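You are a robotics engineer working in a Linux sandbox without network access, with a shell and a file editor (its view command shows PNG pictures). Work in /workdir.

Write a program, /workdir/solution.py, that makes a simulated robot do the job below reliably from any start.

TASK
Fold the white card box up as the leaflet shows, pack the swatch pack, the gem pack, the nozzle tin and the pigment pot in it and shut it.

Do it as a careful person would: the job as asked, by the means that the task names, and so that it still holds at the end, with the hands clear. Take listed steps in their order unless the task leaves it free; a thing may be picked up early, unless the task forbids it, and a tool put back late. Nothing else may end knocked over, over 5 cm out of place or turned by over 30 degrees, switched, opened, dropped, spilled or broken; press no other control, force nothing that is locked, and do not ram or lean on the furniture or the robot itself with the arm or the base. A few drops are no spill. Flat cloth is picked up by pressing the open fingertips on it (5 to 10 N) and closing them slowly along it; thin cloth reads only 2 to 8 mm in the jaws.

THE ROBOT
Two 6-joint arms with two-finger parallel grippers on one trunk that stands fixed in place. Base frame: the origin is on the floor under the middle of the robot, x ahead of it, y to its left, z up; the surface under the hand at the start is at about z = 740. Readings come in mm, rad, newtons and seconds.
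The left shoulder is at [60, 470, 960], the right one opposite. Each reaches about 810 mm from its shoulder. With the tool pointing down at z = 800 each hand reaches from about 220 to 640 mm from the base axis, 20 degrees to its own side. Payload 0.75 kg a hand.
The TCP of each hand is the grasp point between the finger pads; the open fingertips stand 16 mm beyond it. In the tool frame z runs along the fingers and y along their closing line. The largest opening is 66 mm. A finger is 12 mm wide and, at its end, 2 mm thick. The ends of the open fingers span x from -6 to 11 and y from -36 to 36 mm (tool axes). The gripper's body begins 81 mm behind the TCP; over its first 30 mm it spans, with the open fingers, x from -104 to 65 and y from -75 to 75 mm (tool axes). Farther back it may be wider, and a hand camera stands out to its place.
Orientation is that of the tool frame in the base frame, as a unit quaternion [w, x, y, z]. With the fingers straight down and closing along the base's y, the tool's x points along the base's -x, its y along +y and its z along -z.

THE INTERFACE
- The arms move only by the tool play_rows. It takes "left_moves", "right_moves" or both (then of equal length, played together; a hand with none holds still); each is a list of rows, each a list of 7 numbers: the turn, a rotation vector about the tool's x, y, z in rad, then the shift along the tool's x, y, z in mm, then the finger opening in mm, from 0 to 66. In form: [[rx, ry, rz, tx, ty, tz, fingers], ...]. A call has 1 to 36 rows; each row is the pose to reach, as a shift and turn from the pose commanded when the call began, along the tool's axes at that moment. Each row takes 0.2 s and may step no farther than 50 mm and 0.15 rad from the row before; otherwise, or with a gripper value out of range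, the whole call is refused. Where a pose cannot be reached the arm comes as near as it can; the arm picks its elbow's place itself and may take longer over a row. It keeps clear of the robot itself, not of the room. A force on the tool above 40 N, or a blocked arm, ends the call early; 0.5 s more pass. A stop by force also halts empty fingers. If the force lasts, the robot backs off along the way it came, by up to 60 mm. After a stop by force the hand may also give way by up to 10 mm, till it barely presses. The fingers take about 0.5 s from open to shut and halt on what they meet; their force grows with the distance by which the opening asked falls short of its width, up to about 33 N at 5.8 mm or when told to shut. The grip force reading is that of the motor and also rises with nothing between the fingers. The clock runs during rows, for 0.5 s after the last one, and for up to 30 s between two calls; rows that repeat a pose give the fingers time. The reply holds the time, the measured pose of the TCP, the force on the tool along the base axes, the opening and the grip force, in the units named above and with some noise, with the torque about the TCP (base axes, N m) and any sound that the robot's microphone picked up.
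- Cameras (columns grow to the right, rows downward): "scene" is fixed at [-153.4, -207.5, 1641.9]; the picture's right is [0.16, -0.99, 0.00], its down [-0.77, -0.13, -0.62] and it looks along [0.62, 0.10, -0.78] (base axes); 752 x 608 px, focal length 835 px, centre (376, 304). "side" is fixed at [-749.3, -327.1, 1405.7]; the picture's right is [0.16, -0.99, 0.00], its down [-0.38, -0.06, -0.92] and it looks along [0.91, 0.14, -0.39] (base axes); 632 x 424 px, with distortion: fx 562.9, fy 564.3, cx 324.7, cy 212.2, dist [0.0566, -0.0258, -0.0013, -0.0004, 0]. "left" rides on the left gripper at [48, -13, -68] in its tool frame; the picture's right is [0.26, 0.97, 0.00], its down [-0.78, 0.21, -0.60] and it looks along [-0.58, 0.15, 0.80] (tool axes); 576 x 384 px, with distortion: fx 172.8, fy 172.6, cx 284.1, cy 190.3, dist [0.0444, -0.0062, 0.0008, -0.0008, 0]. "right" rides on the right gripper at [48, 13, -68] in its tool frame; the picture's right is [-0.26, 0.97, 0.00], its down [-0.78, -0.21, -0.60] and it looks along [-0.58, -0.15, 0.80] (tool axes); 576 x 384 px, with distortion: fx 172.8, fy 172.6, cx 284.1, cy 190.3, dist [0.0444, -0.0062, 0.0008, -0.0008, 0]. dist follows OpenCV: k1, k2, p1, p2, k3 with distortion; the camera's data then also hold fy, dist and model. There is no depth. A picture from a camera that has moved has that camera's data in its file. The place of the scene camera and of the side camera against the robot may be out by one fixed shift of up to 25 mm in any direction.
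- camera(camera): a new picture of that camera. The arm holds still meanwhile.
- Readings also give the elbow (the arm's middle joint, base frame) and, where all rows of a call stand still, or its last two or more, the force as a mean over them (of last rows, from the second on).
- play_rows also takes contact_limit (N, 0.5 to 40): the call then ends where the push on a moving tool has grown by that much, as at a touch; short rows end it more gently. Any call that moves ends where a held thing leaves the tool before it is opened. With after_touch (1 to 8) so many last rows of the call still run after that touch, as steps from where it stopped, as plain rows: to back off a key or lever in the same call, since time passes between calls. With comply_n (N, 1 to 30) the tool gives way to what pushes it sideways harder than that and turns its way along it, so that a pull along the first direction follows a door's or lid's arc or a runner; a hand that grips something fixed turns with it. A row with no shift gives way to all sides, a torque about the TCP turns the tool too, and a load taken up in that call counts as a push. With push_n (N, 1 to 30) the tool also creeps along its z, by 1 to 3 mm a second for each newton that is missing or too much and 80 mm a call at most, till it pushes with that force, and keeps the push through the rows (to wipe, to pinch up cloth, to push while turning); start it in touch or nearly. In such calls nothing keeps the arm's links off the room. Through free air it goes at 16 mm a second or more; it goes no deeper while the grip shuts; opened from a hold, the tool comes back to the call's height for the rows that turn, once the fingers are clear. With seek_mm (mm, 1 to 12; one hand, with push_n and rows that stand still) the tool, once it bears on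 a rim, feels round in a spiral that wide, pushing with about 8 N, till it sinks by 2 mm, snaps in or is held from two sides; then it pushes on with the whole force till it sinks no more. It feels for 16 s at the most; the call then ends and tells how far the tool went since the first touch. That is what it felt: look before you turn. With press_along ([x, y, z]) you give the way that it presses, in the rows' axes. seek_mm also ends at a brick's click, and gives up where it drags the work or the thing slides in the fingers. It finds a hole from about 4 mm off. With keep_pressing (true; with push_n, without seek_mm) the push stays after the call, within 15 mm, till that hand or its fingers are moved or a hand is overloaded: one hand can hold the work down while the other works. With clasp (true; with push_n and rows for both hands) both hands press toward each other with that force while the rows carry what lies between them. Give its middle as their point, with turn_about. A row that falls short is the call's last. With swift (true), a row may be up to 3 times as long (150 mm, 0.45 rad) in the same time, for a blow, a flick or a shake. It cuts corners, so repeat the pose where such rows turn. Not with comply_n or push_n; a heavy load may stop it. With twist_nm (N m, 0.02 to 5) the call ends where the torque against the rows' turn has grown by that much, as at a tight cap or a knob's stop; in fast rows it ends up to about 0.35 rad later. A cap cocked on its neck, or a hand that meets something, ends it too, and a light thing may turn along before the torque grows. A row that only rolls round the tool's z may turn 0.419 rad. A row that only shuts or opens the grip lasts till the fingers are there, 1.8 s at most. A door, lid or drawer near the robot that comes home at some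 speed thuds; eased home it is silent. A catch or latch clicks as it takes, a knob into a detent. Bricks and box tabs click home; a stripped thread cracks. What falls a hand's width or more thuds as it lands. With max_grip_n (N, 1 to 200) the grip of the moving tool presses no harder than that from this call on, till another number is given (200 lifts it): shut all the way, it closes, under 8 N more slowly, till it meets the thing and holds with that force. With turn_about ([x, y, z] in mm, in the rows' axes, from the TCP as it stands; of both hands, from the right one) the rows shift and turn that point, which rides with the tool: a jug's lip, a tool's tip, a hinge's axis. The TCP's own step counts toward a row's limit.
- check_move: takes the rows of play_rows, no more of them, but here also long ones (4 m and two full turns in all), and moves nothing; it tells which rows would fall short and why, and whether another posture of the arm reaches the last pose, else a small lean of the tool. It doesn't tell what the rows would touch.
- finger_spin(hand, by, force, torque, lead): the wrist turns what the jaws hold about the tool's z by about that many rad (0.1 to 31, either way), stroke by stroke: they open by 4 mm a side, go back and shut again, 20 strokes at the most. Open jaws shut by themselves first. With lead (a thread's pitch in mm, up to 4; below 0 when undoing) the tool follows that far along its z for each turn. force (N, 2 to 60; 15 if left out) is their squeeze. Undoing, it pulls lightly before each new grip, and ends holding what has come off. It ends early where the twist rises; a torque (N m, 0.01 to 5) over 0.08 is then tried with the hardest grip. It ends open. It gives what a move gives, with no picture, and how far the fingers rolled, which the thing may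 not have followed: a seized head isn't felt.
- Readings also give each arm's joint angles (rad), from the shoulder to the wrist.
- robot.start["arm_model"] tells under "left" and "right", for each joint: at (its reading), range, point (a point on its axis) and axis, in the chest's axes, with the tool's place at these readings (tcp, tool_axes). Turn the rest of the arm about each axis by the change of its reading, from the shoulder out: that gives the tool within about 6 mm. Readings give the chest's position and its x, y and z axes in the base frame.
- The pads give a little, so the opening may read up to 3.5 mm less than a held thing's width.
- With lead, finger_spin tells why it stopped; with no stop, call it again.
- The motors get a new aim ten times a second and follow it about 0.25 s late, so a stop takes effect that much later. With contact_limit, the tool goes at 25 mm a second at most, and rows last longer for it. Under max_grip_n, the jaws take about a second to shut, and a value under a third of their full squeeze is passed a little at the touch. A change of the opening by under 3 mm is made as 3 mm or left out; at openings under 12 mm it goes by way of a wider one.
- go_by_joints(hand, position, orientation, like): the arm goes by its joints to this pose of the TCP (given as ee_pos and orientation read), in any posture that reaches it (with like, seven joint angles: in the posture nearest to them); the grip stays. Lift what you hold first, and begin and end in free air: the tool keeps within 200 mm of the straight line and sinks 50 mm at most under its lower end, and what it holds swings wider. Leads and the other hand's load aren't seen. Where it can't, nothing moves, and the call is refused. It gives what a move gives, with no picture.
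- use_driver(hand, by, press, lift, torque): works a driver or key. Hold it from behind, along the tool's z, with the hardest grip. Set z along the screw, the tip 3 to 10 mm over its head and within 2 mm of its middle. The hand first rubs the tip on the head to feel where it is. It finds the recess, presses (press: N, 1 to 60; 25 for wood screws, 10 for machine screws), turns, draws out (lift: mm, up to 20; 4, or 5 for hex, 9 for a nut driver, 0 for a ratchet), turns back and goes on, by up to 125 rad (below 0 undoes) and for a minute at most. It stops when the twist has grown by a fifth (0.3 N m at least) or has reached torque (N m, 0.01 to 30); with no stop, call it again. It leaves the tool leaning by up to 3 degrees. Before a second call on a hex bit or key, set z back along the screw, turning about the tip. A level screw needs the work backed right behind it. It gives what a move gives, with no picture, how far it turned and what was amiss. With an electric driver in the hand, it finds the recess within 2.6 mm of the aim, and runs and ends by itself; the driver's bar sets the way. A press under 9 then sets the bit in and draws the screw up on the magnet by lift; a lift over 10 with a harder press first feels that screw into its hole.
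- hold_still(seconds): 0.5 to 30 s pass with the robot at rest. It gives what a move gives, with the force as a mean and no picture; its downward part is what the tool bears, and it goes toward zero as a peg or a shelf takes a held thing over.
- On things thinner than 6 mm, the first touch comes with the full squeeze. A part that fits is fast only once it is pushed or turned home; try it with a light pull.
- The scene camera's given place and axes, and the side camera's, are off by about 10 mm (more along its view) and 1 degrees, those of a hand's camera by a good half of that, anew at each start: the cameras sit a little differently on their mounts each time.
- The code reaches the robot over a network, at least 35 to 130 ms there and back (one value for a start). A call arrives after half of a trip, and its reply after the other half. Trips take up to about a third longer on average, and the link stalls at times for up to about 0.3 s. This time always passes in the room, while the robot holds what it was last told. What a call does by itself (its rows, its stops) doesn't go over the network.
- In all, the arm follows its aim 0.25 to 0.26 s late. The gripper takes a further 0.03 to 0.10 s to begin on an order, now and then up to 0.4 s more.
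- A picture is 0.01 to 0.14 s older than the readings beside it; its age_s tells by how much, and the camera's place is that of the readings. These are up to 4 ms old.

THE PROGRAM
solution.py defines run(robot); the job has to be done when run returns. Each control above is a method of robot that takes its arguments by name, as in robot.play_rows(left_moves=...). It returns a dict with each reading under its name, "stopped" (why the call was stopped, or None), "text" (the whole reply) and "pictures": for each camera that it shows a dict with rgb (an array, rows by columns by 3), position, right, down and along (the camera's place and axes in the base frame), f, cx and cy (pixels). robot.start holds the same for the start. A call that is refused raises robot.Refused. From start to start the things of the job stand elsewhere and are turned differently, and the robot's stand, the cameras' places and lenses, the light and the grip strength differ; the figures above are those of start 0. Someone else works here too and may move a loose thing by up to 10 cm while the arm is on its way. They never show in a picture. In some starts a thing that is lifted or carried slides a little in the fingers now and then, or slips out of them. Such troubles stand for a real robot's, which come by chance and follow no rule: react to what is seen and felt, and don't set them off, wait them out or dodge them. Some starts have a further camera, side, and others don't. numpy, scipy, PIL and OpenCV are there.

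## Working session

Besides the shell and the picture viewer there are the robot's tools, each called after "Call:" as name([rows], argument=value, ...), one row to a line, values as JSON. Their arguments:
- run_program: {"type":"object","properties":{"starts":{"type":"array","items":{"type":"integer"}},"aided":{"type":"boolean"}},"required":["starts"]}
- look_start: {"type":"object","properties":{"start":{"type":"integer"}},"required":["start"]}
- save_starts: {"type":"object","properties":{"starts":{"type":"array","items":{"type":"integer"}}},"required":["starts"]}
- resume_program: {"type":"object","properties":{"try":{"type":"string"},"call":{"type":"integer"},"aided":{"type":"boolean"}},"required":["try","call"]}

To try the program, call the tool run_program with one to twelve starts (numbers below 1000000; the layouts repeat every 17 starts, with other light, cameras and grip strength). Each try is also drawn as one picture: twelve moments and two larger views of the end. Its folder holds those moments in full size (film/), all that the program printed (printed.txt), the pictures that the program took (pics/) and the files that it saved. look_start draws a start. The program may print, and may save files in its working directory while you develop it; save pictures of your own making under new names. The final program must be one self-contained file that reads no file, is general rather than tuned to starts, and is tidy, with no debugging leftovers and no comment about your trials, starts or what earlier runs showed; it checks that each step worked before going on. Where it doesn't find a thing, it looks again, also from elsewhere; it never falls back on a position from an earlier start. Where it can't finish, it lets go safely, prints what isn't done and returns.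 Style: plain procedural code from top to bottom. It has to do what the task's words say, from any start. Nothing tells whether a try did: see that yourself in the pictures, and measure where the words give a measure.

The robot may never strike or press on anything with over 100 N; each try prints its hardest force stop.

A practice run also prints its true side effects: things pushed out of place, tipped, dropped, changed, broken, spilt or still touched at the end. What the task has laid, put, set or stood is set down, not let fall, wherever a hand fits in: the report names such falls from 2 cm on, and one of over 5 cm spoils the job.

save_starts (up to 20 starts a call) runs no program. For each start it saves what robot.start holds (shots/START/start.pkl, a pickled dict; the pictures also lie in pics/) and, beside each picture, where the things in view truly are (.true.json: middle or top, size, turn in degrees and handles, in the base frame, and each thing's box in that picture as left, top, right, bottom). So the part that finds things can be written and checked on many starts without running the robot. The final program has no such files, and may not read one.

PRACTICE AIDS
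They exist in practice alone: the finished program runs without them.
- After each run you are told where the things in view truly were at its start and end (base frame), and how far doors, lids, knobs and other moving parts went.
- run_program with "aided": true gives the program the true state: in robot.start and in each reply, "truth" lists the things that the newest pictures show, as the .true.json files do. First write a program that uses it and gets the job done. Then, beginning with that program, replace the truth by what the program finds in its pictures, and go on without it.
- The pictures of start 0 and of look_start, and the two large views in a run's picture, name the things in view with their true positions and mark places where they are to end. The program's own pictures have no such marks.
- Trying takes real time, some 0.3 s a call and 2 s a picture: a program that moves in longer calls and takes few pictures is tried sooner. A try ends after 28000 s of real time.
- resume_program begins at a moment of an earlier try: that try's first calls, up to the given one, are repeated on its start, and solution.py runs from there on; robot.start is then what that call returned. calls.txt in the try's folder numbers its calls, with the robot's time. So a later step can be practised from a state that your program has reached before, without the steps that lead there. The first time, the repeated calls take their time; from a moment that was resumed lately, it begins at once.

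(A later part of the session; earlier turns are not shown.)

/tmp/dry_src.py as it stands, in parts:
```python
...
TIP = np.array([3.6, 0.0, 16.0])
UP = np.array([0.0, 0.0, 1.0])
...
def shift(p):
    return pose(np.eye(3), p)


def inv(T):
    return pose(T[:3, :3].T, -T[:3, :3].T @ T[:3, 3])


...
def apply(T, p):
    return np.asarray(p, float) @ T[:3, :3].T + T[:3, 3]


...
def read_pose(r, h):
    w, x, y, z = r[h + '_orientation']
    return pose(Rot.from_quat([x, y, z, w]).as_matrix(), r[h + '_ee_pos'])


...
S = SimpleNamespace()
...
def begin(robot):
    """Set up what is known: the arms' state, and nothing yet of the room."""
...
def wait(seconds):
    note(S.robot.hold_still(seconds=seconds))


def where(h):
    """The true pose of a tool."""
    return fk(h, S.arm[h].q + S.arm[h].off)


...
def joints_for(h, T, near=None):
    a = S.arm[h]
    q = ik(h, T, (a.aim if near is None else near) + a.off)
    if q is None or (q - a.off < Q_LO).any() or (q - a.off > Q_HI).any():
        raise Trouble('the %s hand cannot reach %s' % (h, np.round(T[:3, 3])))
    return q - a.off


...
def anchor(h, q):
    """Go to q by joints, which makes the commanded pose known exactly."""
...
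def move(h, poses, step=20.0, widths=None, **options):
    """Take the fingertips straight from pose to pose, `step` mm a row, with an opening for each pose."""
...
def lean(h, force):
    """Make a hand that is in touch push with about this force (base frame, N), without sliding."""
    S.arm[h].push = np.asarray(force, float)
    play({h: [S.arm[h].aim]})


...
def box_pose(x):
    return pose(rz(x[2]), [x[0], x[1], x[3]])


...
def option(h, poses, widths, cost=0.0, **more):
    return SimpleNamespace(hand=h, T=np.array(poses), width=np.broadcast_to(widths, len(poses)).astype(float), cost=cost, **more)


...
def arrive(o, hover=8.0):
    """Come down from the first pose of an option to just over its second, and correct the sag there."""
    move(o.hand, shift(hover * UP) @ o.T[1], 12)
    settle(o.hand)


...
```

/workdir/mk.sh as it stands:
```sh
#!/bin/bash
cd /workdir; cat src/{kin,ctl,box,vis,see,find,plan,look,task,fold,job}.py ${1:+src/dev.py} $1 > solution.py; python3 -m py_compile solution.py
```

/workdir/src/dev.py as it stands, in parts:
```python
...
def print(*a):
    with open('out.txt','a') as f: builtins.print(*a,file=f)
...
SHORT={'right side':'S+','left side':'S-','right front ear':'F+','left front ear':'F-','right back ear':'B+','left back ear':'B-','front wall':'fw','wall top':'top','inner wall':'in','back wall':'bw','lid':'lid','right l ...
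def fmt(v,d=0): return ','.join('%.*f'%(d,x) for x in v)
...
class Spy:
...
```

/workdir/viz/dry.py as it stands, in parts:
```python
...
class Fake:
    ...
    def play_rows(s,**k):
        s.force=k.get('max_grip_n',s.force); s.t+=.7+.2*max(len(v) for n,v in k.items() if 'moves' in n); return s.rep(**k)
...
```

View /tmp/m165.png

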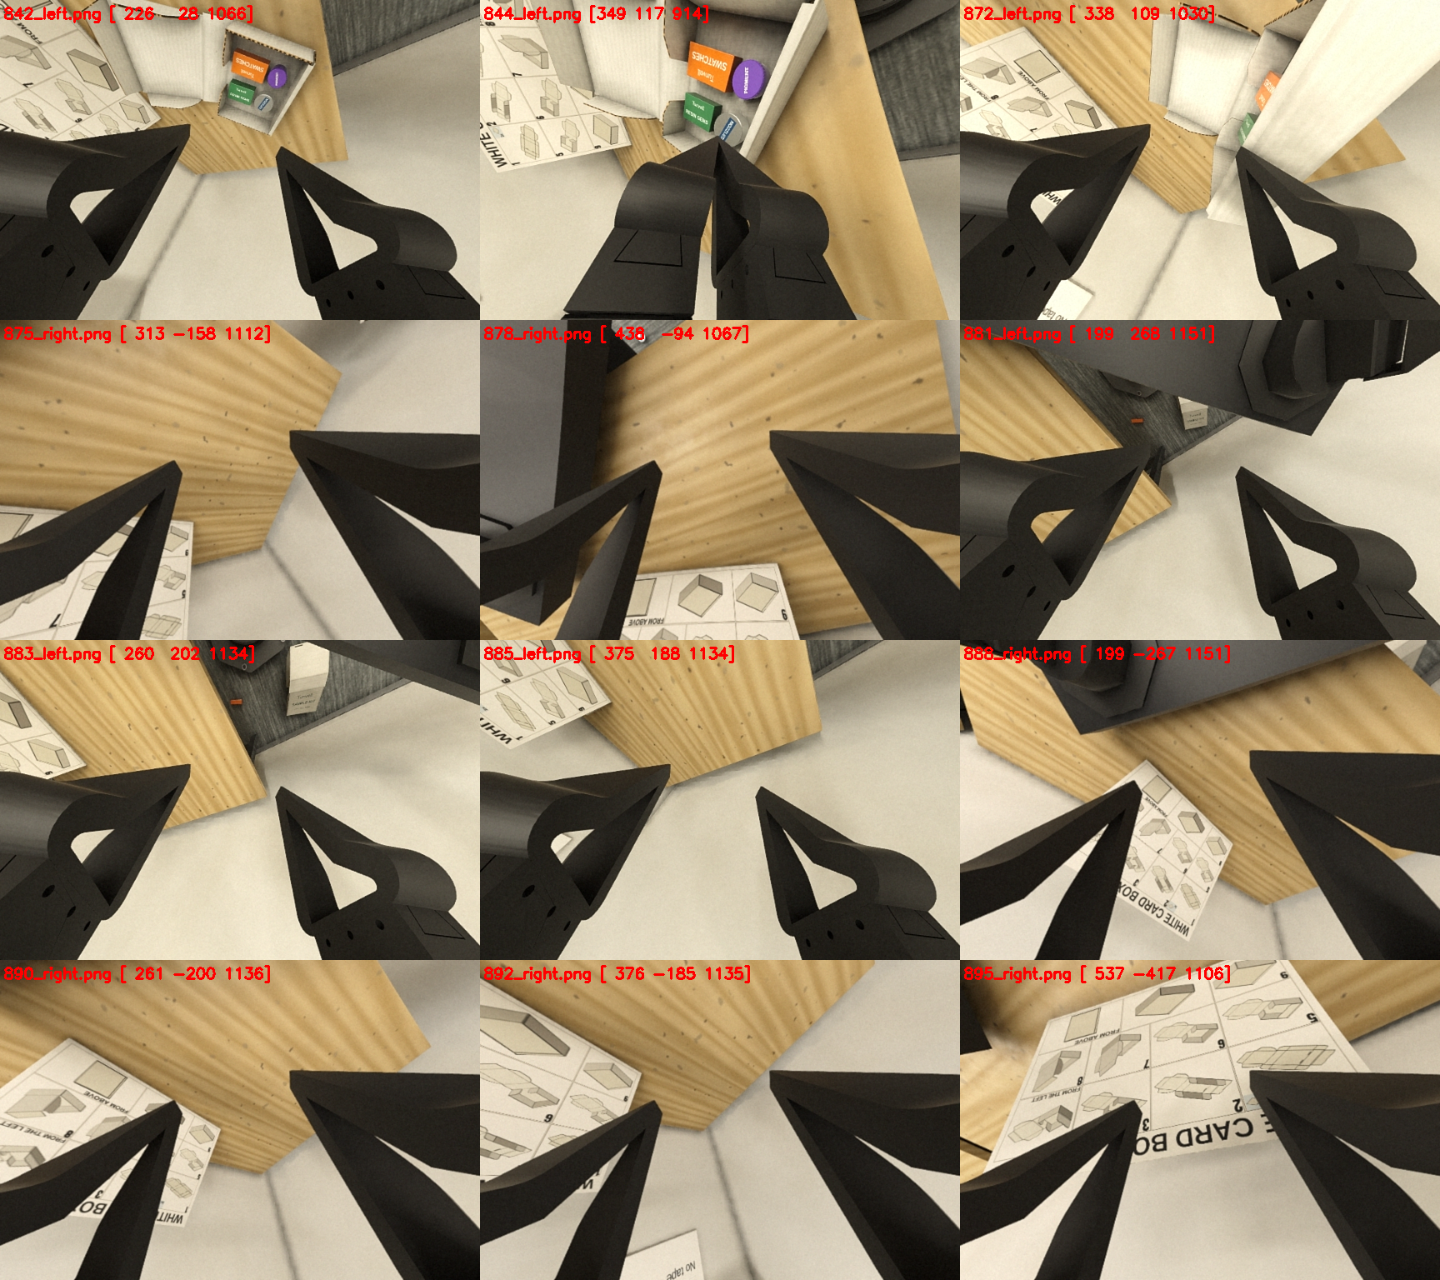

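Call:
run_program(starts=[172])

```text
start 172: the program ran to its end; ended at 1542 s after 787 calls; force stops 0; side effects: none; picture: runs/100_start172/film.png
truly, at the start (base frame, mm): white card box middle [333.0, -16.0, 741.0], turned -174.0 degrees; swatch pack middle [479.0, 303.0, 750.0], turned 127.0 degrees; white card box inside top [334.0, -17.0, 743.0], turned -174.0 degrees; gem pack middle [392.0, 244.0, 750.0], turned 106.0 degrees; nozzle tin middle [434.0, 425.0, 750.0], turned 4.0 degrees; pigment pot middle [266.0, 395.0, 751.0], turned -124.0 degrees; white card box right side middle [221.0, -26.0, 741.0], turned to -0.0 degrees (shut 90.0, open 0.0); white card box front wall middle [324.0, 87.0, 741.0], turned to -0.0 degrees (shut 90.0, open 0.0); white card box right front ear middle [211.0, 76.0, 741.0], turned to -0.0 degrees (shut 90.0, open 0.0); white card box wall top middle [321.0, 117.0, 741.0], turned to -0.0 degrees (shut 90.0, open 0.0); white card box back wall middle [343.0, -118.0, 741.0], turned to -0.0 degrees (shut 90.0, open 0.0); white card box right back ear middle [231.0, -128.0, 741.0], turned to 0.0 degrees (shut 90.0, open 0.0); white card box inner wall middle [318.0, 146.0, 741.0], turned to -0.0 degrees (shut 90.0, open 0.0); white card box left side middle [446.0, -5.0, 741.0], turned to -0.0 degrees (shut 90.0, open 0.0); white card box left front ear middle [436.0, 97.0, 741.0], turned to -0.0 degrees (shut 90.0, open 0.0); white card box left back ear middle [456.0, -107.0, 741.0], turned to 0.0 degrees (shut 90.0, open 0.0)
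truly, at the end (base frame, mm): white card box middle [401.0, 9.0, 741.0], turned -170.0 degrees; swatch pack middle [376.0, -22.0, 753.0], turned 101.0 degrees; white card box inside top [402.0, 7.0, 743.0], turned -170.0 degrees; gem pack middle [439.0, -21.0, 753.0], turned 101.0 degrees; nozzle tin middle [428.0, 42.0, 753.0], turned 101.0 degrees; white card box wall top middle [388.0, 81.0, 794.0], turned to 90.7 degrees (shut 90.0, open 0.0); white card box front wall middle [388.0, 84.0, 768.0], turned to 89.5 degrees (shut 90.0, open 0.0); white card box right front ear middle [332.0, 71.0, 768.0], turned to 89.6 degrees (shut 90.0, open 0.0); white card box inner wall middle [389.0, 77.0, 768.0], turned to 88.5 degrees (shut 90.0, open 0.0); white card box lid flap middle [390.0, 73.0, 770.0], turned to 86.5 degrees (shut 90.0, open 0.0); white card box right back ear middle [358.0, -74.0, 768.0], turned to 89.5 degrees (shut 90.0, open 0.0); white card box left front ear middle [445.0, 91.0, 768.0], turned to 89.6 degrees (shut 90.0, open 0.0)
truly, parts that move: white card box right side turns from 90 (shut) to 0 (open) degrees: -0 at the start, -0 to 140.5 on the way, 89.4 at the end; white card box front wall turns from 90 (shut) to 0 (open) degrees: -0 at the start, -0.1 to 92.4 on the way, 89.5 at the end; white card box right front ear turns from 90 (shut) to 0 (open) degrees: -0 at the start, -12.2 to 145.8 on the way, 89.6 at the end; white card box wall top turns from 90 (shut) to 0 (open) degrees: -0 at the start, -0 to 92 on the way, 90.7 at the end; white card box back wall turns from 90 (shut) to 0 (open) degrees: -0 at the start, -2.3 to 90.5 on the way, 87.6 at the end; white card box right back ear turns from 90 (shut) to 0 (open) degrees: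 0 at the start, -12.2 to 150.1 on the way, 89.5 at the end; white card box inner wall turns from 90 (shut) to 0 (open) degrees: -0 at the start, -0 to 121.9 on the way, 88.5 at the end; white card box left side turns from 90 (shut) to 0 (open) degrees: -0 at the start, -0 to 139.5 on the way, 89.4 at the end
Trying again: the jaws have lost the edge of the left side
Trying again: the jaws have lost the edge of the left lid wing
The box is folded, packed and shut.
```

```bash
cd /workdir
cmp solution.py old/solution_098.py && echo same; sed -n 785,818p runs/099_start165/calls.txt | tr '\n' ';'; echo; cat src/box.py | sed -n 1,97p
```

```text
same
785 1599.9 s play_rows;786 1599.9 s camera;787 1603.5 s play_rows;788 1603.5 s camera;789 1604.9 s play_rows;790 1606.3 s play_rows;791 1607.6 s play_rows;792 1608.4 s play_rows;793 1610.9 s hold_still;794 1611.7 s play_rows;795 1615.9 s play_rows;796 1623.6 s play_rows;797 1624.9 s play_rows;798 1628.2 s play_rows;799 1629.0 s play_rows;800 1633.7 s play_rows;801 1635.0 s play_rows;802 1639.6 s play_rows;803 1642.5 s play_rows;804 1643.9 s play_rows;805 1644.6 s play_rows;806 1646.5 s play_rows;807 1647.2 s play_rows;808 1649.0 s play_rows;809 1650.3 s play_rows;810 1651.5 s play_rows;811 1652.8 s play_rows;812 1653.8 s go_by_joints;813 1659.0 s play_rows;814 1659.8 s go_by_joints;815 1661.5 s play_rows;816 1661.5 s camera;817 1664.1 s play_rows;818 1666.1 s play_rows;

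# ---------------------------------------------------------------- the box

CARD = 3.0


def make_panels():
    """Each panel: its parent, its crease's frame in the flat blank (x outward, z up) and its outline about that crease."""
    def whole(half):
        return half + [(u, -v) for u, v in half[::-1]]
    flat = [('base', None, 0, 0, 0, whole([(-76.6, 86.5), (76.6, 86.5)])),
            ('front wall', 'base', 76.6, 0, 0, whole([(76.6, 86.5), (129.5, 86.5)])),
            ('wall top', 'front wall', 129.5, 0, 0, whole([(129.5, 84), (136.3, 84)])),
            ('inner wall', 'wall top', 136.3, 0, 0, whole([(136.3, 83.8), (186.9, 81.1), (187.1, 63.3), (190.1, 61.3), (190.1, 31.2), (187.1, 29.6)])),
            ('back wall', 'base', -76.6, 0, 180, whole([(-76.6, 86.5), (-129.8, 86.5)])),
            ('lid', 'back wall', -129.8, 0, 180, whole([(-129.8, 82.5), (-272.5, 82.5)])),
            ('lid flap', 'lid', -272.5, 0, 180, whole([(-272.5, 77.6), (-317.8, 65.9)]))]
    ear = [(73.2, 89.5), (132.5, 89.5), (132.5, 128.1), (112.6, 138.1), (73.2, 138.1)]
    wing = [(-135.5, 82), (-137.5, 91.8), (-145.2, 102.9), (-161.1, 115.1), (-184.9, 127.6), (-248.4, 127.7), (-266.4, 82)]
    for side, s in (('right', 1), ('left', -1)):
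        flat += [(side + ' side', 'base', 0, 86.5 * s, 90 * s, [(u, v * s) for u, v in [(-73.2, 86.5), (73.2, 86.5), (73.2, 140), (-73.2, 140)]]),
                 (side + ' front ear', side + ' side', 73.2, 113.5 * s, 0, [(u, v * s) for u, v in ear]),
                 (side + ' back ear', side + ' side', -73.2, 113.5 * s, 180, [(-u, v * s) for u, v in ear]),
                 (side + ' lid wing', 'lid', -216, 82 * s, 90 * s, [(u, v * s) for u, v in wing])]
    panels = {}
    for name, parent, u, v, heading, outline in flat:
        F = pose(rz(np.radians(heading)), [u, v, CARD / 2])
        rim = apply(inv(F), [(a, b, CARD / 2) for a, b in outline])
        if (rim[:, 0] * np.roll(rim[:, 1], -1) - rim[:, 1] * np.roll(rim[:, 0], -1)).sum() < 0:
            rim = rim[::-1]
        dots = [a + (b - a) * f for a, b in zip(rim, np.roll(rim, -1, 0)) for f in np.arange(0, 1, 1 / np.ceil(np.linalg.norm(b - a) / 11))]
        face = [(r, w, 0) for r in np.arange(rim[:, 0].min() + 18, rim[:, 0].max() - 8, 18) for w in np.arange(-81, 82, 18)
                if cv2.pointPolygonTest(rim[:, :2].astype(np.float32), (float(r), float(w)), True) > 5]
        panels[name] = SimpleNamespace(parent=parent, flat=F, rim=rim, face=np.reshape(face, (-1, 3)), dots=np.array(dots + face), length=rim[:, 0].max())
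    for name, p in panels.items():
        creases = [inv(c.flat) @ p.flat for n, c in panels.items() if name in (n, c.parent) and n != 'base']
        hull = np.pad(cv2.convexHull(p.rim[:, :2].astype(np.float32))[:, 0], ((0, 0), (0, 1)))
        ends = np.roll(hull, -1, 0)
        p.normals = np.r_[np.cross(unit(ends - hull), UP), [UP, -UP]]
        p.offsets = np.r_[(p.normals[:-2] * hull).sum(1), CARD / 2, CARD / 2]
        p.white = np.array([any(max(abs(apply(T, [a, b])[:, 0])) < 1 for T in creases) for a, b in zip(hull, ends)] + [True, True])
        edges = [(a + unit(b - a) * s + z * UP, unit(b - a)) for a, b in zip(p.rim, np.roll(p.rim, -1, 0))
                 for s in np.arange(2.5, np.linalg.norm(b - a) - 2, 4) for z in (CARD / 2, -CARD / 2)]
        p.edge, p.tangent = np.swapaxes(edges, 0, 1)
    return panels


PANELS = make_panels()


def frames(B, angles):
    """The frame of every panel for a pose of the base and the creases' angles in degrees."""
    out = {'base': B @ PANELS['base'].flat}
    for name, p in list(PANELS.items())[1:]:
        out[name] = out[p.parent] @ inv(PANELS[p.parent].flat) @ p.flat @ pitch(angles[name])
    return out


def pitch(degrees):
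    """The turn that lifts a panel about its crease."""
    return pose(ry(-np.radians(degrees)), [0, 0, 0])


def crease_frame(name):
    return frames(S.B, {**S.ang, name: 0})[name]


def box_dots(names=PANELS, changes=None):
    F = frames(S.B, {**S.ang, **(changes or {})})
    return np.concatenate([apply(F[n], PANELS[n].dots) for n in names])


def raised_dots(changes=None, without=()):
    """Points on the parts of the box that stand off the table."""
    dots = box_dots([n for n in PANELS if n not in without], changes)
    return dots[dots[:, 2] > S.B[2, 3] + 7]


def family(names):
    """The panels named and all that hang on them."""
    out = []
    for n, p in PANELS.items():
        out += [n] * (n in names or p.parent in out)
    return out


def shows_white(eye, X, F):
    """Whether the rays from an eye through the points X first meet a face of the card, not a cut edge or the table."""
    near, white = np.full(len(X), np.inf), np.zeros(len(X), bool)
    for name, p in PANELS.items():
        N = p.normals @ F[name][:3, :3].T
        slope = (X - eye) @ N.T + 1e-9
        t = (p.offsets - N @ (eye - F[name][:3, 3])) / slope
        enter = np.where(slope < 0, t, 0)
        hit = enter.max(1) < np.minimum(near, np.where(slope > 0, t, np.inf).min(1))
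        near[hit], white[hit] = enter[hit].max(1), p.white[enter[hit].argmax(1)]
    return white
```

```bash
cd /workdir && python3 - <<'E'
import cv2,json,numpy as np
d='/workdir/runs/099_start165/pics/'
ims=[cv2.resize(cv2.imread(d+f+'.png'),None,fx=1.5,fy=1.5,interpolation=cv2.INTER_CUBIC) for f in ('844_left','872_left')]
cv2.imwrite('/tmp/m165b.png',np.hstack(ims))
E
```

```text
(no output)
```

View /tmp/m165b.png

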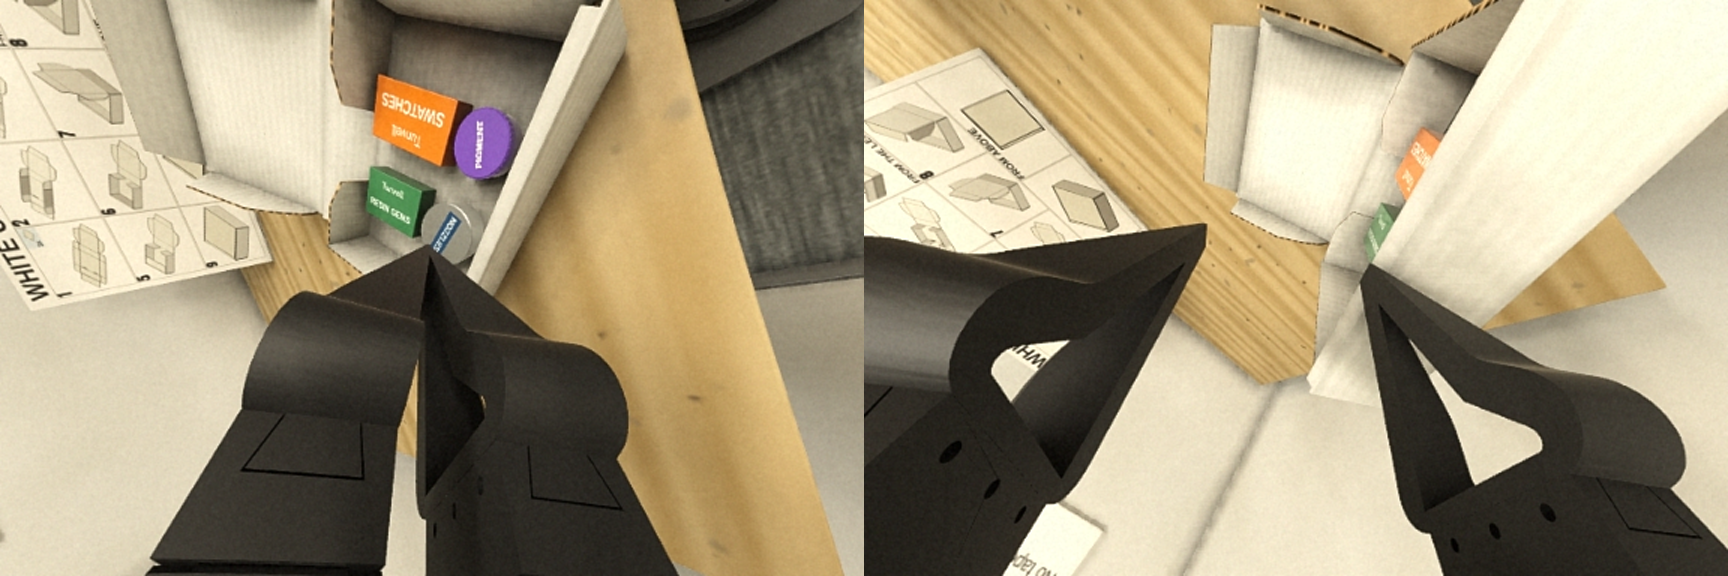

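```bash
cd /workdir && cat > src/expB.py <<'E'
def truth(cam='scene'):
    S.robot.fresh={}; S.robot.camera(camera=cam); t=S.robot.fresh; b=t.get('white card box')
    return b and '%s yaw %.1f tilt %.1f'%(fmt(b['centre'],1),b['yaw'],b['tilt']), {s:t[k]['now'] for k,s in SHORT.items() if k in t and s in('fw','top','in')}
def run(robot):
    begin(Spy(robot)); h='left'; r=robot.start
    print(fmt(r[h+'_ee_pos'],1),r[h+'_orientation'],r[h+'_wrist_force'],r[h+'_grip_width'],truth(),truth('left'))
    b=S.robot.truth['white card box']; B=box_pose([*b['centre'][:2],np.radians(b['yaw']-90),740])
    R=read_pose(r,h)[:3,:3]; print('tip (read) in box',fmt(apply(inv(B)@read_pose(r,h),TIP),1),'axes',(B[:3,:3].T@R).round(2).tolist())
    for k in range(5):
        r=S.robot.play_rows(left_moves=[[0,0,0,*(R.T@UP*z).tolist(),0] for z in (4,8,12)])
        print(k,fmt(r[h+'_ee_pos'],1),r[h+'_wrist_force'],truth())
    truth('left'); builtins.print(open('out.txt').read())
E
./mk.sh src/expB.py
```

```text
(no output)
```

Call:
resume_program(try="099_start165", call=794, aided=true)

```text
start 165: the program ran to its end; ended at 1618 s after 13 calls; force stops 0; side effects: kit box roll is still touched; picture: runs/101_start165/film.png
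truly, at the start (base frame, mm): white card box middle [286.0, -304.0, 741.0], turned 118.0 degrees; swatch pack middle [359.0, -69.0, 750.0], turned -8.0 degrees; white card box inside top [285.0, -305.0, 743.0], turned 118.0 degrees; gem pack middle [521.0, -199.0, 750.0], turned -26.0 degrees; nozzle tin middle [476.0, 36.0, 750.0], turned 62.0 degrees; pigment pot middle [424.0, 100.0, 751.0], turned -35.0 degrees; box leaflet middle [501.0, -502.0, 873.0], turned -149.0 degrees; white card box left front ear middle [429.0, -357.0, 741.0], turned to -0.0 degrees (shut 90.0, open 0.0); white card box left side middle [338.0, -404.0, 741.0], turned to -0.0 degrees (shut 90.0, open 0.0); white card box front wall middle [378.0, -256.0, 741.0], turned to -0.0 degrees (shut 90.0, open 0.0); white card box wall top middle [404.0, -242.0, 741.0], turned to -0.0 degrees (shut 90.0, open 0.0); white card box inner wall middle [430.0, -229.0, 741.0], turned to -0.0 degrees (shut 90.0, open 0.0); white card box left back ear middle [247.0, -451.0, 741.0], turned to 0.0 degrees (shut 90.0, open 0.0); white card box back wall middle [195.0, -352.0, 741.0], turned to -0.0 degrees (shut 90.0, open 0.0); white card box right front ear middle [325.0, -156.0, 741.0], turned to -0.0 degrees (shut 90.0, open 0.0); white card box right side middle [234.0, -204.0, 741.0], turned to -0.0 degrees (shut 90.0, open 0.0)
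truly, at the end (base frame, mm): white card box middle [372.0, 17.0, 747.0], turned 175.0 degrees; swatch pack middle [339.0, -8.0, 756.0], turned -95.0 degrees; white card box inside top [372.0, 16.0, 748.0], turned 175.0 degrees; gem pack middle [400.0, -18.0, 756.0], turned 87.0 degrees; nozzle tin middle [406.0, 41.0, 760.0], turned -19.0 degrees; pigment pot middle [343.0, 52.0, 761.0], turned -163.0 degrees; white card box wall top middle [378.0, 87.0, 804.0], turned to 93.1 degrees (shut 90.0, open 0.0); white card box front wall middle [379.0, 92.0, 778.0], turned to 89.5 degrees (shut 90.0, open 0.0); white card box inner wall middle [378.0, 85.0, 777.0], turned to 86.1 degrees (shut 90.0, open 0.0); white card box left front ear middle [435.0, 84.0, 778.0], turned to 89.6 degrees (shut 90.0, open 0.0); white card box right front ear middle [321.0, 93.0, 778.0], turned to 89.6 degrees (shut 90.0, open 0.0); white card box left side middle [459.0, 9.0, 773.0], turned to 89.7 degrees (shut 90.0, open 0.0); white card box right side middle [286.0, 23.0, 774.0], turned to 89.7 degrees (shut 90.0, open 0.0); white card box left back ear middle [424.0, -61.0, 768.0], turned to 91.1 degrees (shut 90.0, open 0.0); white card box right back ear middle [309.0, -53.0, 769.0], turned to 88.7 degrees (shut 90.0, open 0.0); white card box back wall middle [364.0, -84.0, 751.0], turned to 23.7 degrees (shut 90.0, open 0.0)
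truly, parts that move: white card box left front ear turns from 90 (shut) to 0 (open) degrees: -0 at the start, -11.3 to 163.4 on the way, 89.6 at the end; white card box left side turns from 90 (shut) to 0 (open) degrees: -0 at the start, -0 to 141.6 on the way, 89.7 at the end; white card box front wall turns from 90 (shut) to 0 (open) degrees: -0 at the start, -0.1 to 95.3 on the way, 89.5 at the end; white card box wall top turns from 90 (shut) to 0 (open) degrees: -0 at the start, -0 to 94.4 on the way, 93.1 at the end; white card box inner wall turns from 90 (shut) to 0 (open) degrees: -0 at the start, -0 to 124 on the way, 86.1 at the end; white card box left back ear turns from 90 (shut) to 0 (open) degrees: 0 at the start, -11.5 to 160.6 on the way, 91.1 at the end; white card box back wall turns from 90 (shut) to 0 (open) degrees: -0 at the start, -0.1 to 64.5 on the way, 23.7 at the end; white card box right front ear turns from 90 (shut) to 0 (open) degrees: -0 at the start, -19.6 to 158.6 on the way, 89.6 at the end
388.0,76.9,804.1 [-0.03, 0.061, 0.94, -0.335] [0.3, -0.2, 26.5] 0.0 ('388.0,1.0,741.0 yaw 178.0 tilt 0.0', {'fw': 90.1, 'top': 94.2, 'in': 86.3}) ('388.0,1.0,741.0 yaw 178.0 tilt 0.0', {'fw': 90.1, 'top': 94.2, 'in': 86.3})
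tip (read) in box 66.2,7.4,51.8 axes [[0.1, 0.77, -0.63], [0.99, -0.07, 0.08], [0.02, -0.63, -0.77]]
0 388.1,79.1,804.1 [2.9, -4.8, 16.4] ('388.0,2.0,744.0 yaw 178.0 tilt 2.0', {'fw': 89.5, 'top': 94.4, 'in': 86.1})
1 385.2,82.8,803.9 [4.5, -5.9, 8.7] ('384.0,7.0,742.0 yaw 177.0 tilt 0.0', {'fw': 89.5, 'top': 94.3, 'in': 86.1})
2 382.3,86.5,803.8 [5.6, -3.9, 2.7] ('380.0,10.0,741.0 yaw 176.0 tilt 0.0', {'fw': 89.5, 'top': 93.1, 'in': 86.1})
3 378.4,89.8,803.8 [2.9, -2.1, -3.5] ('375.0,13.0,741.0 yaw 176.0 tilt 0.0', {'fw': 89.5, 'top': 93.1, 'in': 86.1})
4 377.2,91.0,813.0 [2.3, -2.3, -4.5] ('372.0,17.0,747.0 yaw 175.0 tilt 4.0', {'fw': 89.5, 'top': 93.1, 'in': 86.1})
```

```bash
cd /workdir && cat > src/expB.py <<'E'
DX=[-12,-10,-8,-7,-6,-5,8,7,6,5,4,3,-4,2,-3,1,-2,-1,0]
def boxnow():
    S.robot.fresh={}; S.robot.camera(camera='scene'); b=S.robot.fresh['white card box']; return np.array([*b['centre'],b['yaw'],b['tilt']])
def run(robot):
    begin(Spy(robot)); h='left'; T1=shift(-8*UP)@where(h); b0=boxnow(); S.B=box_pose([*b0[:2],np.radians(b0[3]-90),740]); ahead=S.B[:3,0]
    S.arm[h].grip=0
    S.robot.play_rows(left_moves=[[0,0,0,*(T1[:3,:3].T@UP*z).tolist(),0] for z in (15,30,45)])
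    anchor(h,joints_for(h,shift(60*UP)@T1))
    for dx in DX:
        T=shift(dx*ahead+np.r_[(boxnow()-b0)[:2],0]*0)@T1; o=option(h,[shift(50*UP)@T,T],0)
        move(h,o.T[0]); arrive(o); move(h,shift(-UP)@T,2.5); lean(h,-29*UP); wait(2)
        p=apply(inv(S.B)@where(h),TIP); F=S.B[:3,:3].T@S.reading[h+'_wrist_force']; lean(h,-23*UP); wait(2)
        S.arm[h].push=np.zeros(3); move(h,[shift(8*UP)@T,shift(30*UP)@T],14); b=boxnow()
        print('dx',dx,'tip',fmt(p,1),'F',fmt(F),'box',fmt(b-b0))
        if b[2]>742.5 or np.abs(b-b0)[:2].max()>6: print('STUCK'); break
    builtins.print(open('out.txt').read())
E
./mk.sh src/expB.py
```

```text
(no output)
```

Call:
resume_program(try="099_start165", call=790, aided=true)

```text
start 165: the program ran to its end; ended at 1693 s after 75 calls; force stops 0; side effects: none; picture: runs/102_start165/film.png
truly, at the start (base frame, mm): white card box middle [286.0, -304.0, 741.0], turned 118.0 degrees; swatch pack middle [359.0, -69.0, 750.0], turned -8.0 degrees; white card box inside top [285.0, -305.0, 743.0], turned 118.0 degrees; gem pack middle [521.0, -199.0, 750.0], turned -26.0 degrees; nozzle tin middle [476.0, 36.0, 750.0], turned 62.0 degrees; pigment pot middle [424.0, 100.0, 751.0], turned -35.0 degrees; box leaflet middle [501.0, -502.0, 873.0], turned -149.0 degrees; white card box left front ear middle [429.0, -357.0, 741.0], turned to -0.0 degrees (shut 90.0, open 0.0); white card box left side middle [338.0, -404.0, 741.0], turned to -0.0 degrees (shut 90.0, open 0.0); white card box front wall middle [378.0, -256.0, 741.0], turned to -0.0 degrees (shut 90.0, open 0.0); white card box wall top middle [404.0, -242.0, 741.0], turned to -0.0 degrees (shut 90.0, open 0.0); white card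 box inner wall middle [430.0, -229.0, 741.0], turned to -0.0 degrees (shut 90.0, open 0.0); white card box left back ear middle [247.0, -451.0, 741.0], turned to 0.0 degrees (shut 90.0, open 0.0); white card box back wall middle [195.0, -352.0, 741.0], turned to -0.0 degrees (shut 90.0, open 0.0); white card box right front ear middle [325.0, -156.0, 741.0], turned to -0.0 degrees (shut 90.0, open 0.0); white card box right side middle [234.0, -204.0, 741.0], turned to -0.0 degrees (shut 90.0, open 0.0)
truly, at the end (base frame, mm): white card box middle [385.0, 8.0, 741.0], turned 179.0 degrees; swatch pack middle [353.0, -19.0, 753.0], turned -91.0 degrees; white card box inside top [385.0, 6.0, 743.0], turned 179.0 degrees; gem pack middle [414.0, -25.0, 753.0], turned 90.0 degrees; nozzle tin middle [416.0, 35.0, 753.0], turned -15.0 degrees; pigment pot middle [353.0, 42.0, 754.0], turned -159.0 degrees; white card box wall top middle [387.0, 82.0, 794.0], turned to 93.4 degrees (shut 90.0, open 0.0); white card box front wall middle [387.0, 85.0, 768.0], turned to 89.5 degrees (shut 90.0, open 0.0); white card box inner wall middle [387.0, 78.0, 768.0], turned to 85.8 degrees (shut 90.0, open 0.0); white card box left front ear middle [444.0, 80.0, 768.0], turned to 89.6 degrees (shut 90.0, open 0.0); white card box right front ear middle [329.0, 83.0, 768.0], turned to 89.6 degrees (shut 90.0, open 0.0); white card box left side middle [471.0, 6.0, 768.0], turned to 89.8 degrees (shut 90.0, open 0.0); white card box right side middle [298.0, 10.0, 768.0], turned to 89.8 degrees (shut 90.0, open 0.0); white card box left back ear middle [440.0, -66.0, 768.0], turned to 91.1 degrees (shut 90.0, open 0.0); white card box right back ear middle [326.0, -64.0, 768.0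], turned to 88.7 degrees (shut 90.0, open 0.0); white card box back wall middle [383.0, -93.0, 752.0], turned to 23.5 degrees (shut 90.0, open 0.0)
truly, parts that move: white card box left front ear turns from 90 (shut) to 0 (open) degrees: -0 at the start, -11.3 to 163.4 on the way, 89.6 at the end; white card box left side turns from 90 (shut) to 0 (open) degrees: -0 at the start, -0 to 141.6 on the way, 89.8 at the end; white card box front wall turns from 90 (shut) to 0 (open) degrees: -0 at the start, -0.1 to 95.3 on the way, 89.5 at the end; white card box wall top turns from 90 (shut) to 0 (open) degrees: -0 at the start, -0 to 95 on the way, 93.4 at the end; white card box inner wall turns from 90 (shut) to 0 (open) degrees: -0 at the start, -0 to 124 on the way, 85.8 at the end; white card box left back ear turns from 90 (shut) to 0 (open) degrees: 0 at the start, -11.5 to 160.6 on the way, 91.1 at the end; white card box back wall turns from 90 (shut) to 0 (open) degrees: -0 at the start, -0.1 to 64.5 on the way, 23.5 at the end; white card box right front ear turns from 90 (shut) to 0 (open) degrees: -0 at the start, -19.6 to 158.6 on the way, 89.6 at the end
dx -12 tip 54.8,7.7,45.9 F 1,-1,32 box 0,1,0,0,0
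dx -10 tip 56.8,8.6,46.6 F -2,1,34 box -1,2,0,0,0
dx -8 tip 59.4,8.9,47.4 F 1,3,31 box -1,3,0,0,0
dx -7 tip 60.7,8.4,47.6 F -3,-1,33 box -2,4,0,0,0
dx -6 tip 61.4,8.9,47.4 F 0,1,34 box -2,5,0,1,0
dx -5 tip 61.9,8.5,47.4 F 1,0,30 box -3,6,0,1,0
dx 8 tip 74.3,7.3,52.4 F 1,3,31 box -3,7,0,1,0
STUCK
```

```bash
cd /workdir && cat > src/expB.py <<'E'
DX=[-10,8,-8,7,-7,6,-6,5,-5,4,-4,3,-3,2,-2,1,-1,0,0.5,-0.5,0,1.5,-1.5]
def boxnow():
    S.robot.fresh={}; S.robot.camera(camera='scene'); b=S.robot.fresh['white card box']; return np.array([*b['centre'],b['yaw'],b['tilt']])
def run(robot):
    begin(Spy(robot)); h='left'; T1=shift(-8*UP)@where(h); b=boxnow(); S.B=box_pose([*b[:2],np.radians(b[3]-90),740]); own=inv(S.B)@T1
    S.arm[h].grip=0
    S.robot.play_rows(left_moves=[[0,0,0,*(T1[:3,:3].T@UP*z).tolist(),0] for z in (15,30,45)])
    anchor(h,joints_for(h,shift(60*UP)@T1))
    for dx in DX:
        b0=b; S.B=box_pose([*b[:2],np.radians(b[3]-90),740]); T=S.B@shift([dx,0,0])@own; o=option(h,[shift(50*UP)@T,T],0)
        move(h,o.T[0]); arrive(o); move(h,shift(-UP)@T,2.5); lean(h,-29*UP); wait(2)
        p=apply(inv(S.B)@where(h),TIP); F=S.B[:3,:3].T@S.reading[h+'_wrist_force']; lean(h,-23*UP); wait(2)
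        S.arm[h].push=np.zeros(3); move(h,[shift(8*UP)@T,shift(30*UP)@T],14); b=boxnow()
        print('dx',dx,'tip',fmt(p,1),'F',fmt(F),'box',fmt(b-b0))
        if b[2]>742.5 or np.abs(b-b0)[:2].max()>6: print('STUCK'); break
    builtins.print(open('out.txt').read())
E
./mk.sh src/expB.py
```

```text
(no output)
```

Call:
resume_program(try="099_start165", call=790, aided=true)

```text
start 165: the program ran to its end; ended at 1898 s after 225 calls; force stops 0; side effects: none; picture: runs/103_start165/film.png
truly, at the start (base frame, mm): white card box middle [286.0, -304.0, 741.0], turned 118.0 degrees; swatch pack middle [359.0, -69.0, 750.0], turned -8.0 degrees; white card box inside top [285.0, -305.0, 743.0], turned 118.0 degrees; gem pack middle [521.0, -199.0, 750.0], turned -26.0 degrees; nozzle tin middle [476.0, 36.0, 750.0], turned 62.0 degrees; pigment pot middle [424.0, 100.0, 751.0], turned -35.0 degrees; box leaflet middle [501.0, -502.0, 873.0], turned -149.0 degrees; white card box left front ear middle [429.0, -357.0, 741.0], turned to -0.0 degrees (shut 90.0, open 0.0); white card box left side middle [338.0, -404.0, 741.0], turned to -0.0 degrees (shut 90.0, open 0.0); white card box front wall middle [378.0, -256.0, 741.0], turned to -0.0 degrees (shut 90.0, open 0.0); white card box wall top middle [404.0, -242.0, 741.0], turned to -0.0 degrees (shut 90.0, open 0.0); white card box inner wall middle [430.0, -229.0, 741.0], turned to -0.0 degrees (shut 90.0, open 0.0); white card box left back ear middle [247.0, -451.0, 741.0], turned to 0.0 degrees (shut 90.0, open 0.0); white card box back wall middle [195.0, -352.0, 741.0], turned to -0.0 degrees (shut 90.0, open 0.0); white card box right front ear middle [325.0, -156.0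, 741.0], turned to -0.0 degrees (shut 90.0, open 0.0); white card box right side middle [234.0, -204.0, 741.0], turned to -0.0 degrees (shut 90.0, open 0.0)
truly, at the end (base frame, mm): white card box middle [381.0, 17.0, 741.0], turned -179.0 degrees; swatch pack middle [350.0, -11.0, 753.0], turned -89.0 degrees; white card box inside top [381.0, 16.0, 743.0], turned -179.0 degrees; gem pack middle [412.0, -14.0, 753.0], turned 92.0 degrees; nozzle tin middle [411.0, 45.0, 753.0], turned -13.0 degrees; pigment pot middle [347.0, 50.0, 754.0], turned -156.0 degrees; white card box wall top middle [379.0, 91.0, 794.0], turned to 94.1 degrees (shut 90.0, open 0.0); white card box front wall middle [379.0, 94.0, 768.0], turned to 89.5 degrees (shut 90.0, open 0.0); white card box inner wall middle [379.0, 87.0, 768.0], turned to 85.2 degrees (shut 90.0, open 0.0); white card box left front ear middle [437.0, 92.0, 768.0], turned to 89.6 degrees (shut 90.0, open 0.0); white card box left side middle [468.0, 19.0, 768.0], turned to 89.8 degrees (shut 90.0, open 0.0); white card box right side middle [294.0, 16.0, 768.0], turned to 89.8 degrees (shut 90.0, open 0.0); white card box left back ear middle [440.0, -54.0, 768.0], turned to 91.1 degrees (shut 90.0, open 0.0); white card box right back ear middle [325.0, -58.0, 768.0], turned to 88.7 degrees (shut 90.0, open 0.0); white card box back wall middle [383.0, -84.0, 752.0], turned to 22.9 degrees (shut 90.0, open 0.0); white card box lid middle [385.0, -174.0, 789.0], turned to -1.1 degrees (shut 90.0, open 0.0)
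truly, parts that move: white card box left front ear turns from 90 (shut) to 0 (open) degrees: -0 at the start, -0 to 90.3 on the way, 89.6 at the end; white card box left side turns from 90 (shut) to 0 (open) degrees: -0 at the start, -0 to 89.8 on the way, 89.8 at the end; white card box front wall turns from 90 (shut) to 0 (open) degrees: -0 at the start, -0 to 90.5 on the way, 89.5 at the end; white card box wall top turns from 90 (shut) to 0 (open) degrees: -0 at the start, -0 to 95 on the way, 94.1 at the end; white card box inner wall turns from 90 (shut) to 0 (open) degrees: -0 at the start, -0 to 90.3 on the way, 85.2 at the end; white card box left back ear turns from 90 (shut) to 0 (open) degrees: 0 at the start, 0 to 91.1 on the way, 91.1 at the end; white card box back wall turns from 90 (shut) to 0 (open) degrees: -0 at the start, -0 to 24.1 on the way, 22.9 at the end; white card box right front ear turns from 90 (shut) to 0 (open) degrees: -0 at the start, -0 to -0 on the way, -0 at the end
dx -10 tip 56.9,9.6,47.0 F -1,0,29 box 0,1,0,0,0
dx 8 tip 91.0,21.7,10.4 F -1,-1,1 box 0,0,0,0,0
dx -8 tip 58.3,9.4,48.0 F -1,-2,33 box -1,1,0,0,0
dx 7 tip 74.7,6.1,51.0 F -0,-1,34 box 0,-1,0,0,0
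dx -7 tip 59.5,8.0,47.9 F -2,-3,32 box -1,2,0,0,0
dx 6 tip 72.4,6.5,52.2 F 3,2,36 box 0,0,0,1,0
dx -6 tip 60.1,8.9,48.9 F 0,-1,35 box 0,1,0,0,0
dx 5 tip 70.9,7.5,52.9 F -1,1,38 box 0,0,0,0,0
dx -5 tip 61.7,7.3,49.9 F -4,-4,33 box -1,1,0,0,0
dx 4 tip 69.1,7.5,52.8 F -1,-1,36 box 0,1,0,0,0
dx -4 tip 61.3,7.6,50.2 F 0,1,34 box -1,1,0,0,0
dx 3 tip 67.9,7.3,52.9 F -0,-1,36 box 0,0,0,0,0
dx -3 tip 62.8,7.1,50.8 F -0,-1,34 box 0,1,0,1,0
dx 2 tip 67.5,5.6,52.9 F -2,-1,38 box 0,1,0,0,0
dx -2 tip 63.4,7.4,51.6 F -0,-1,34 box -1,1,0,-360,0
dx 1 tip 67.2,5.9,52.8 F 1,1,35 box 0,0,0,0,0
dx -1 tip 64.3,7.8,51.6 F -2,-2,36 box -1,2,0,0,0
dx 0 tip 66.1,5.6,52.8 F -1,-1,35 box 0,1,0,0,0
dx 0.5 tip 65.8,5.7,52.8 F 0,-1,34 box 0,0,0,1,0
dx -0.5 tip 65.2,6.9,52.6 F 1,-0,36 box 0,1,0,0,0
dx 0 tip 66.9,6.3,52.9 F 1,1,35 box 0,1,0,0,0
dx 1.5 tip 67.4,8.3,52.9 F 1,1,38 box 0,0,0,0,0
dx -1.5 tip 63.6,7.3,51.8 F -1,-1,35 box -1,1,0,0,0
```

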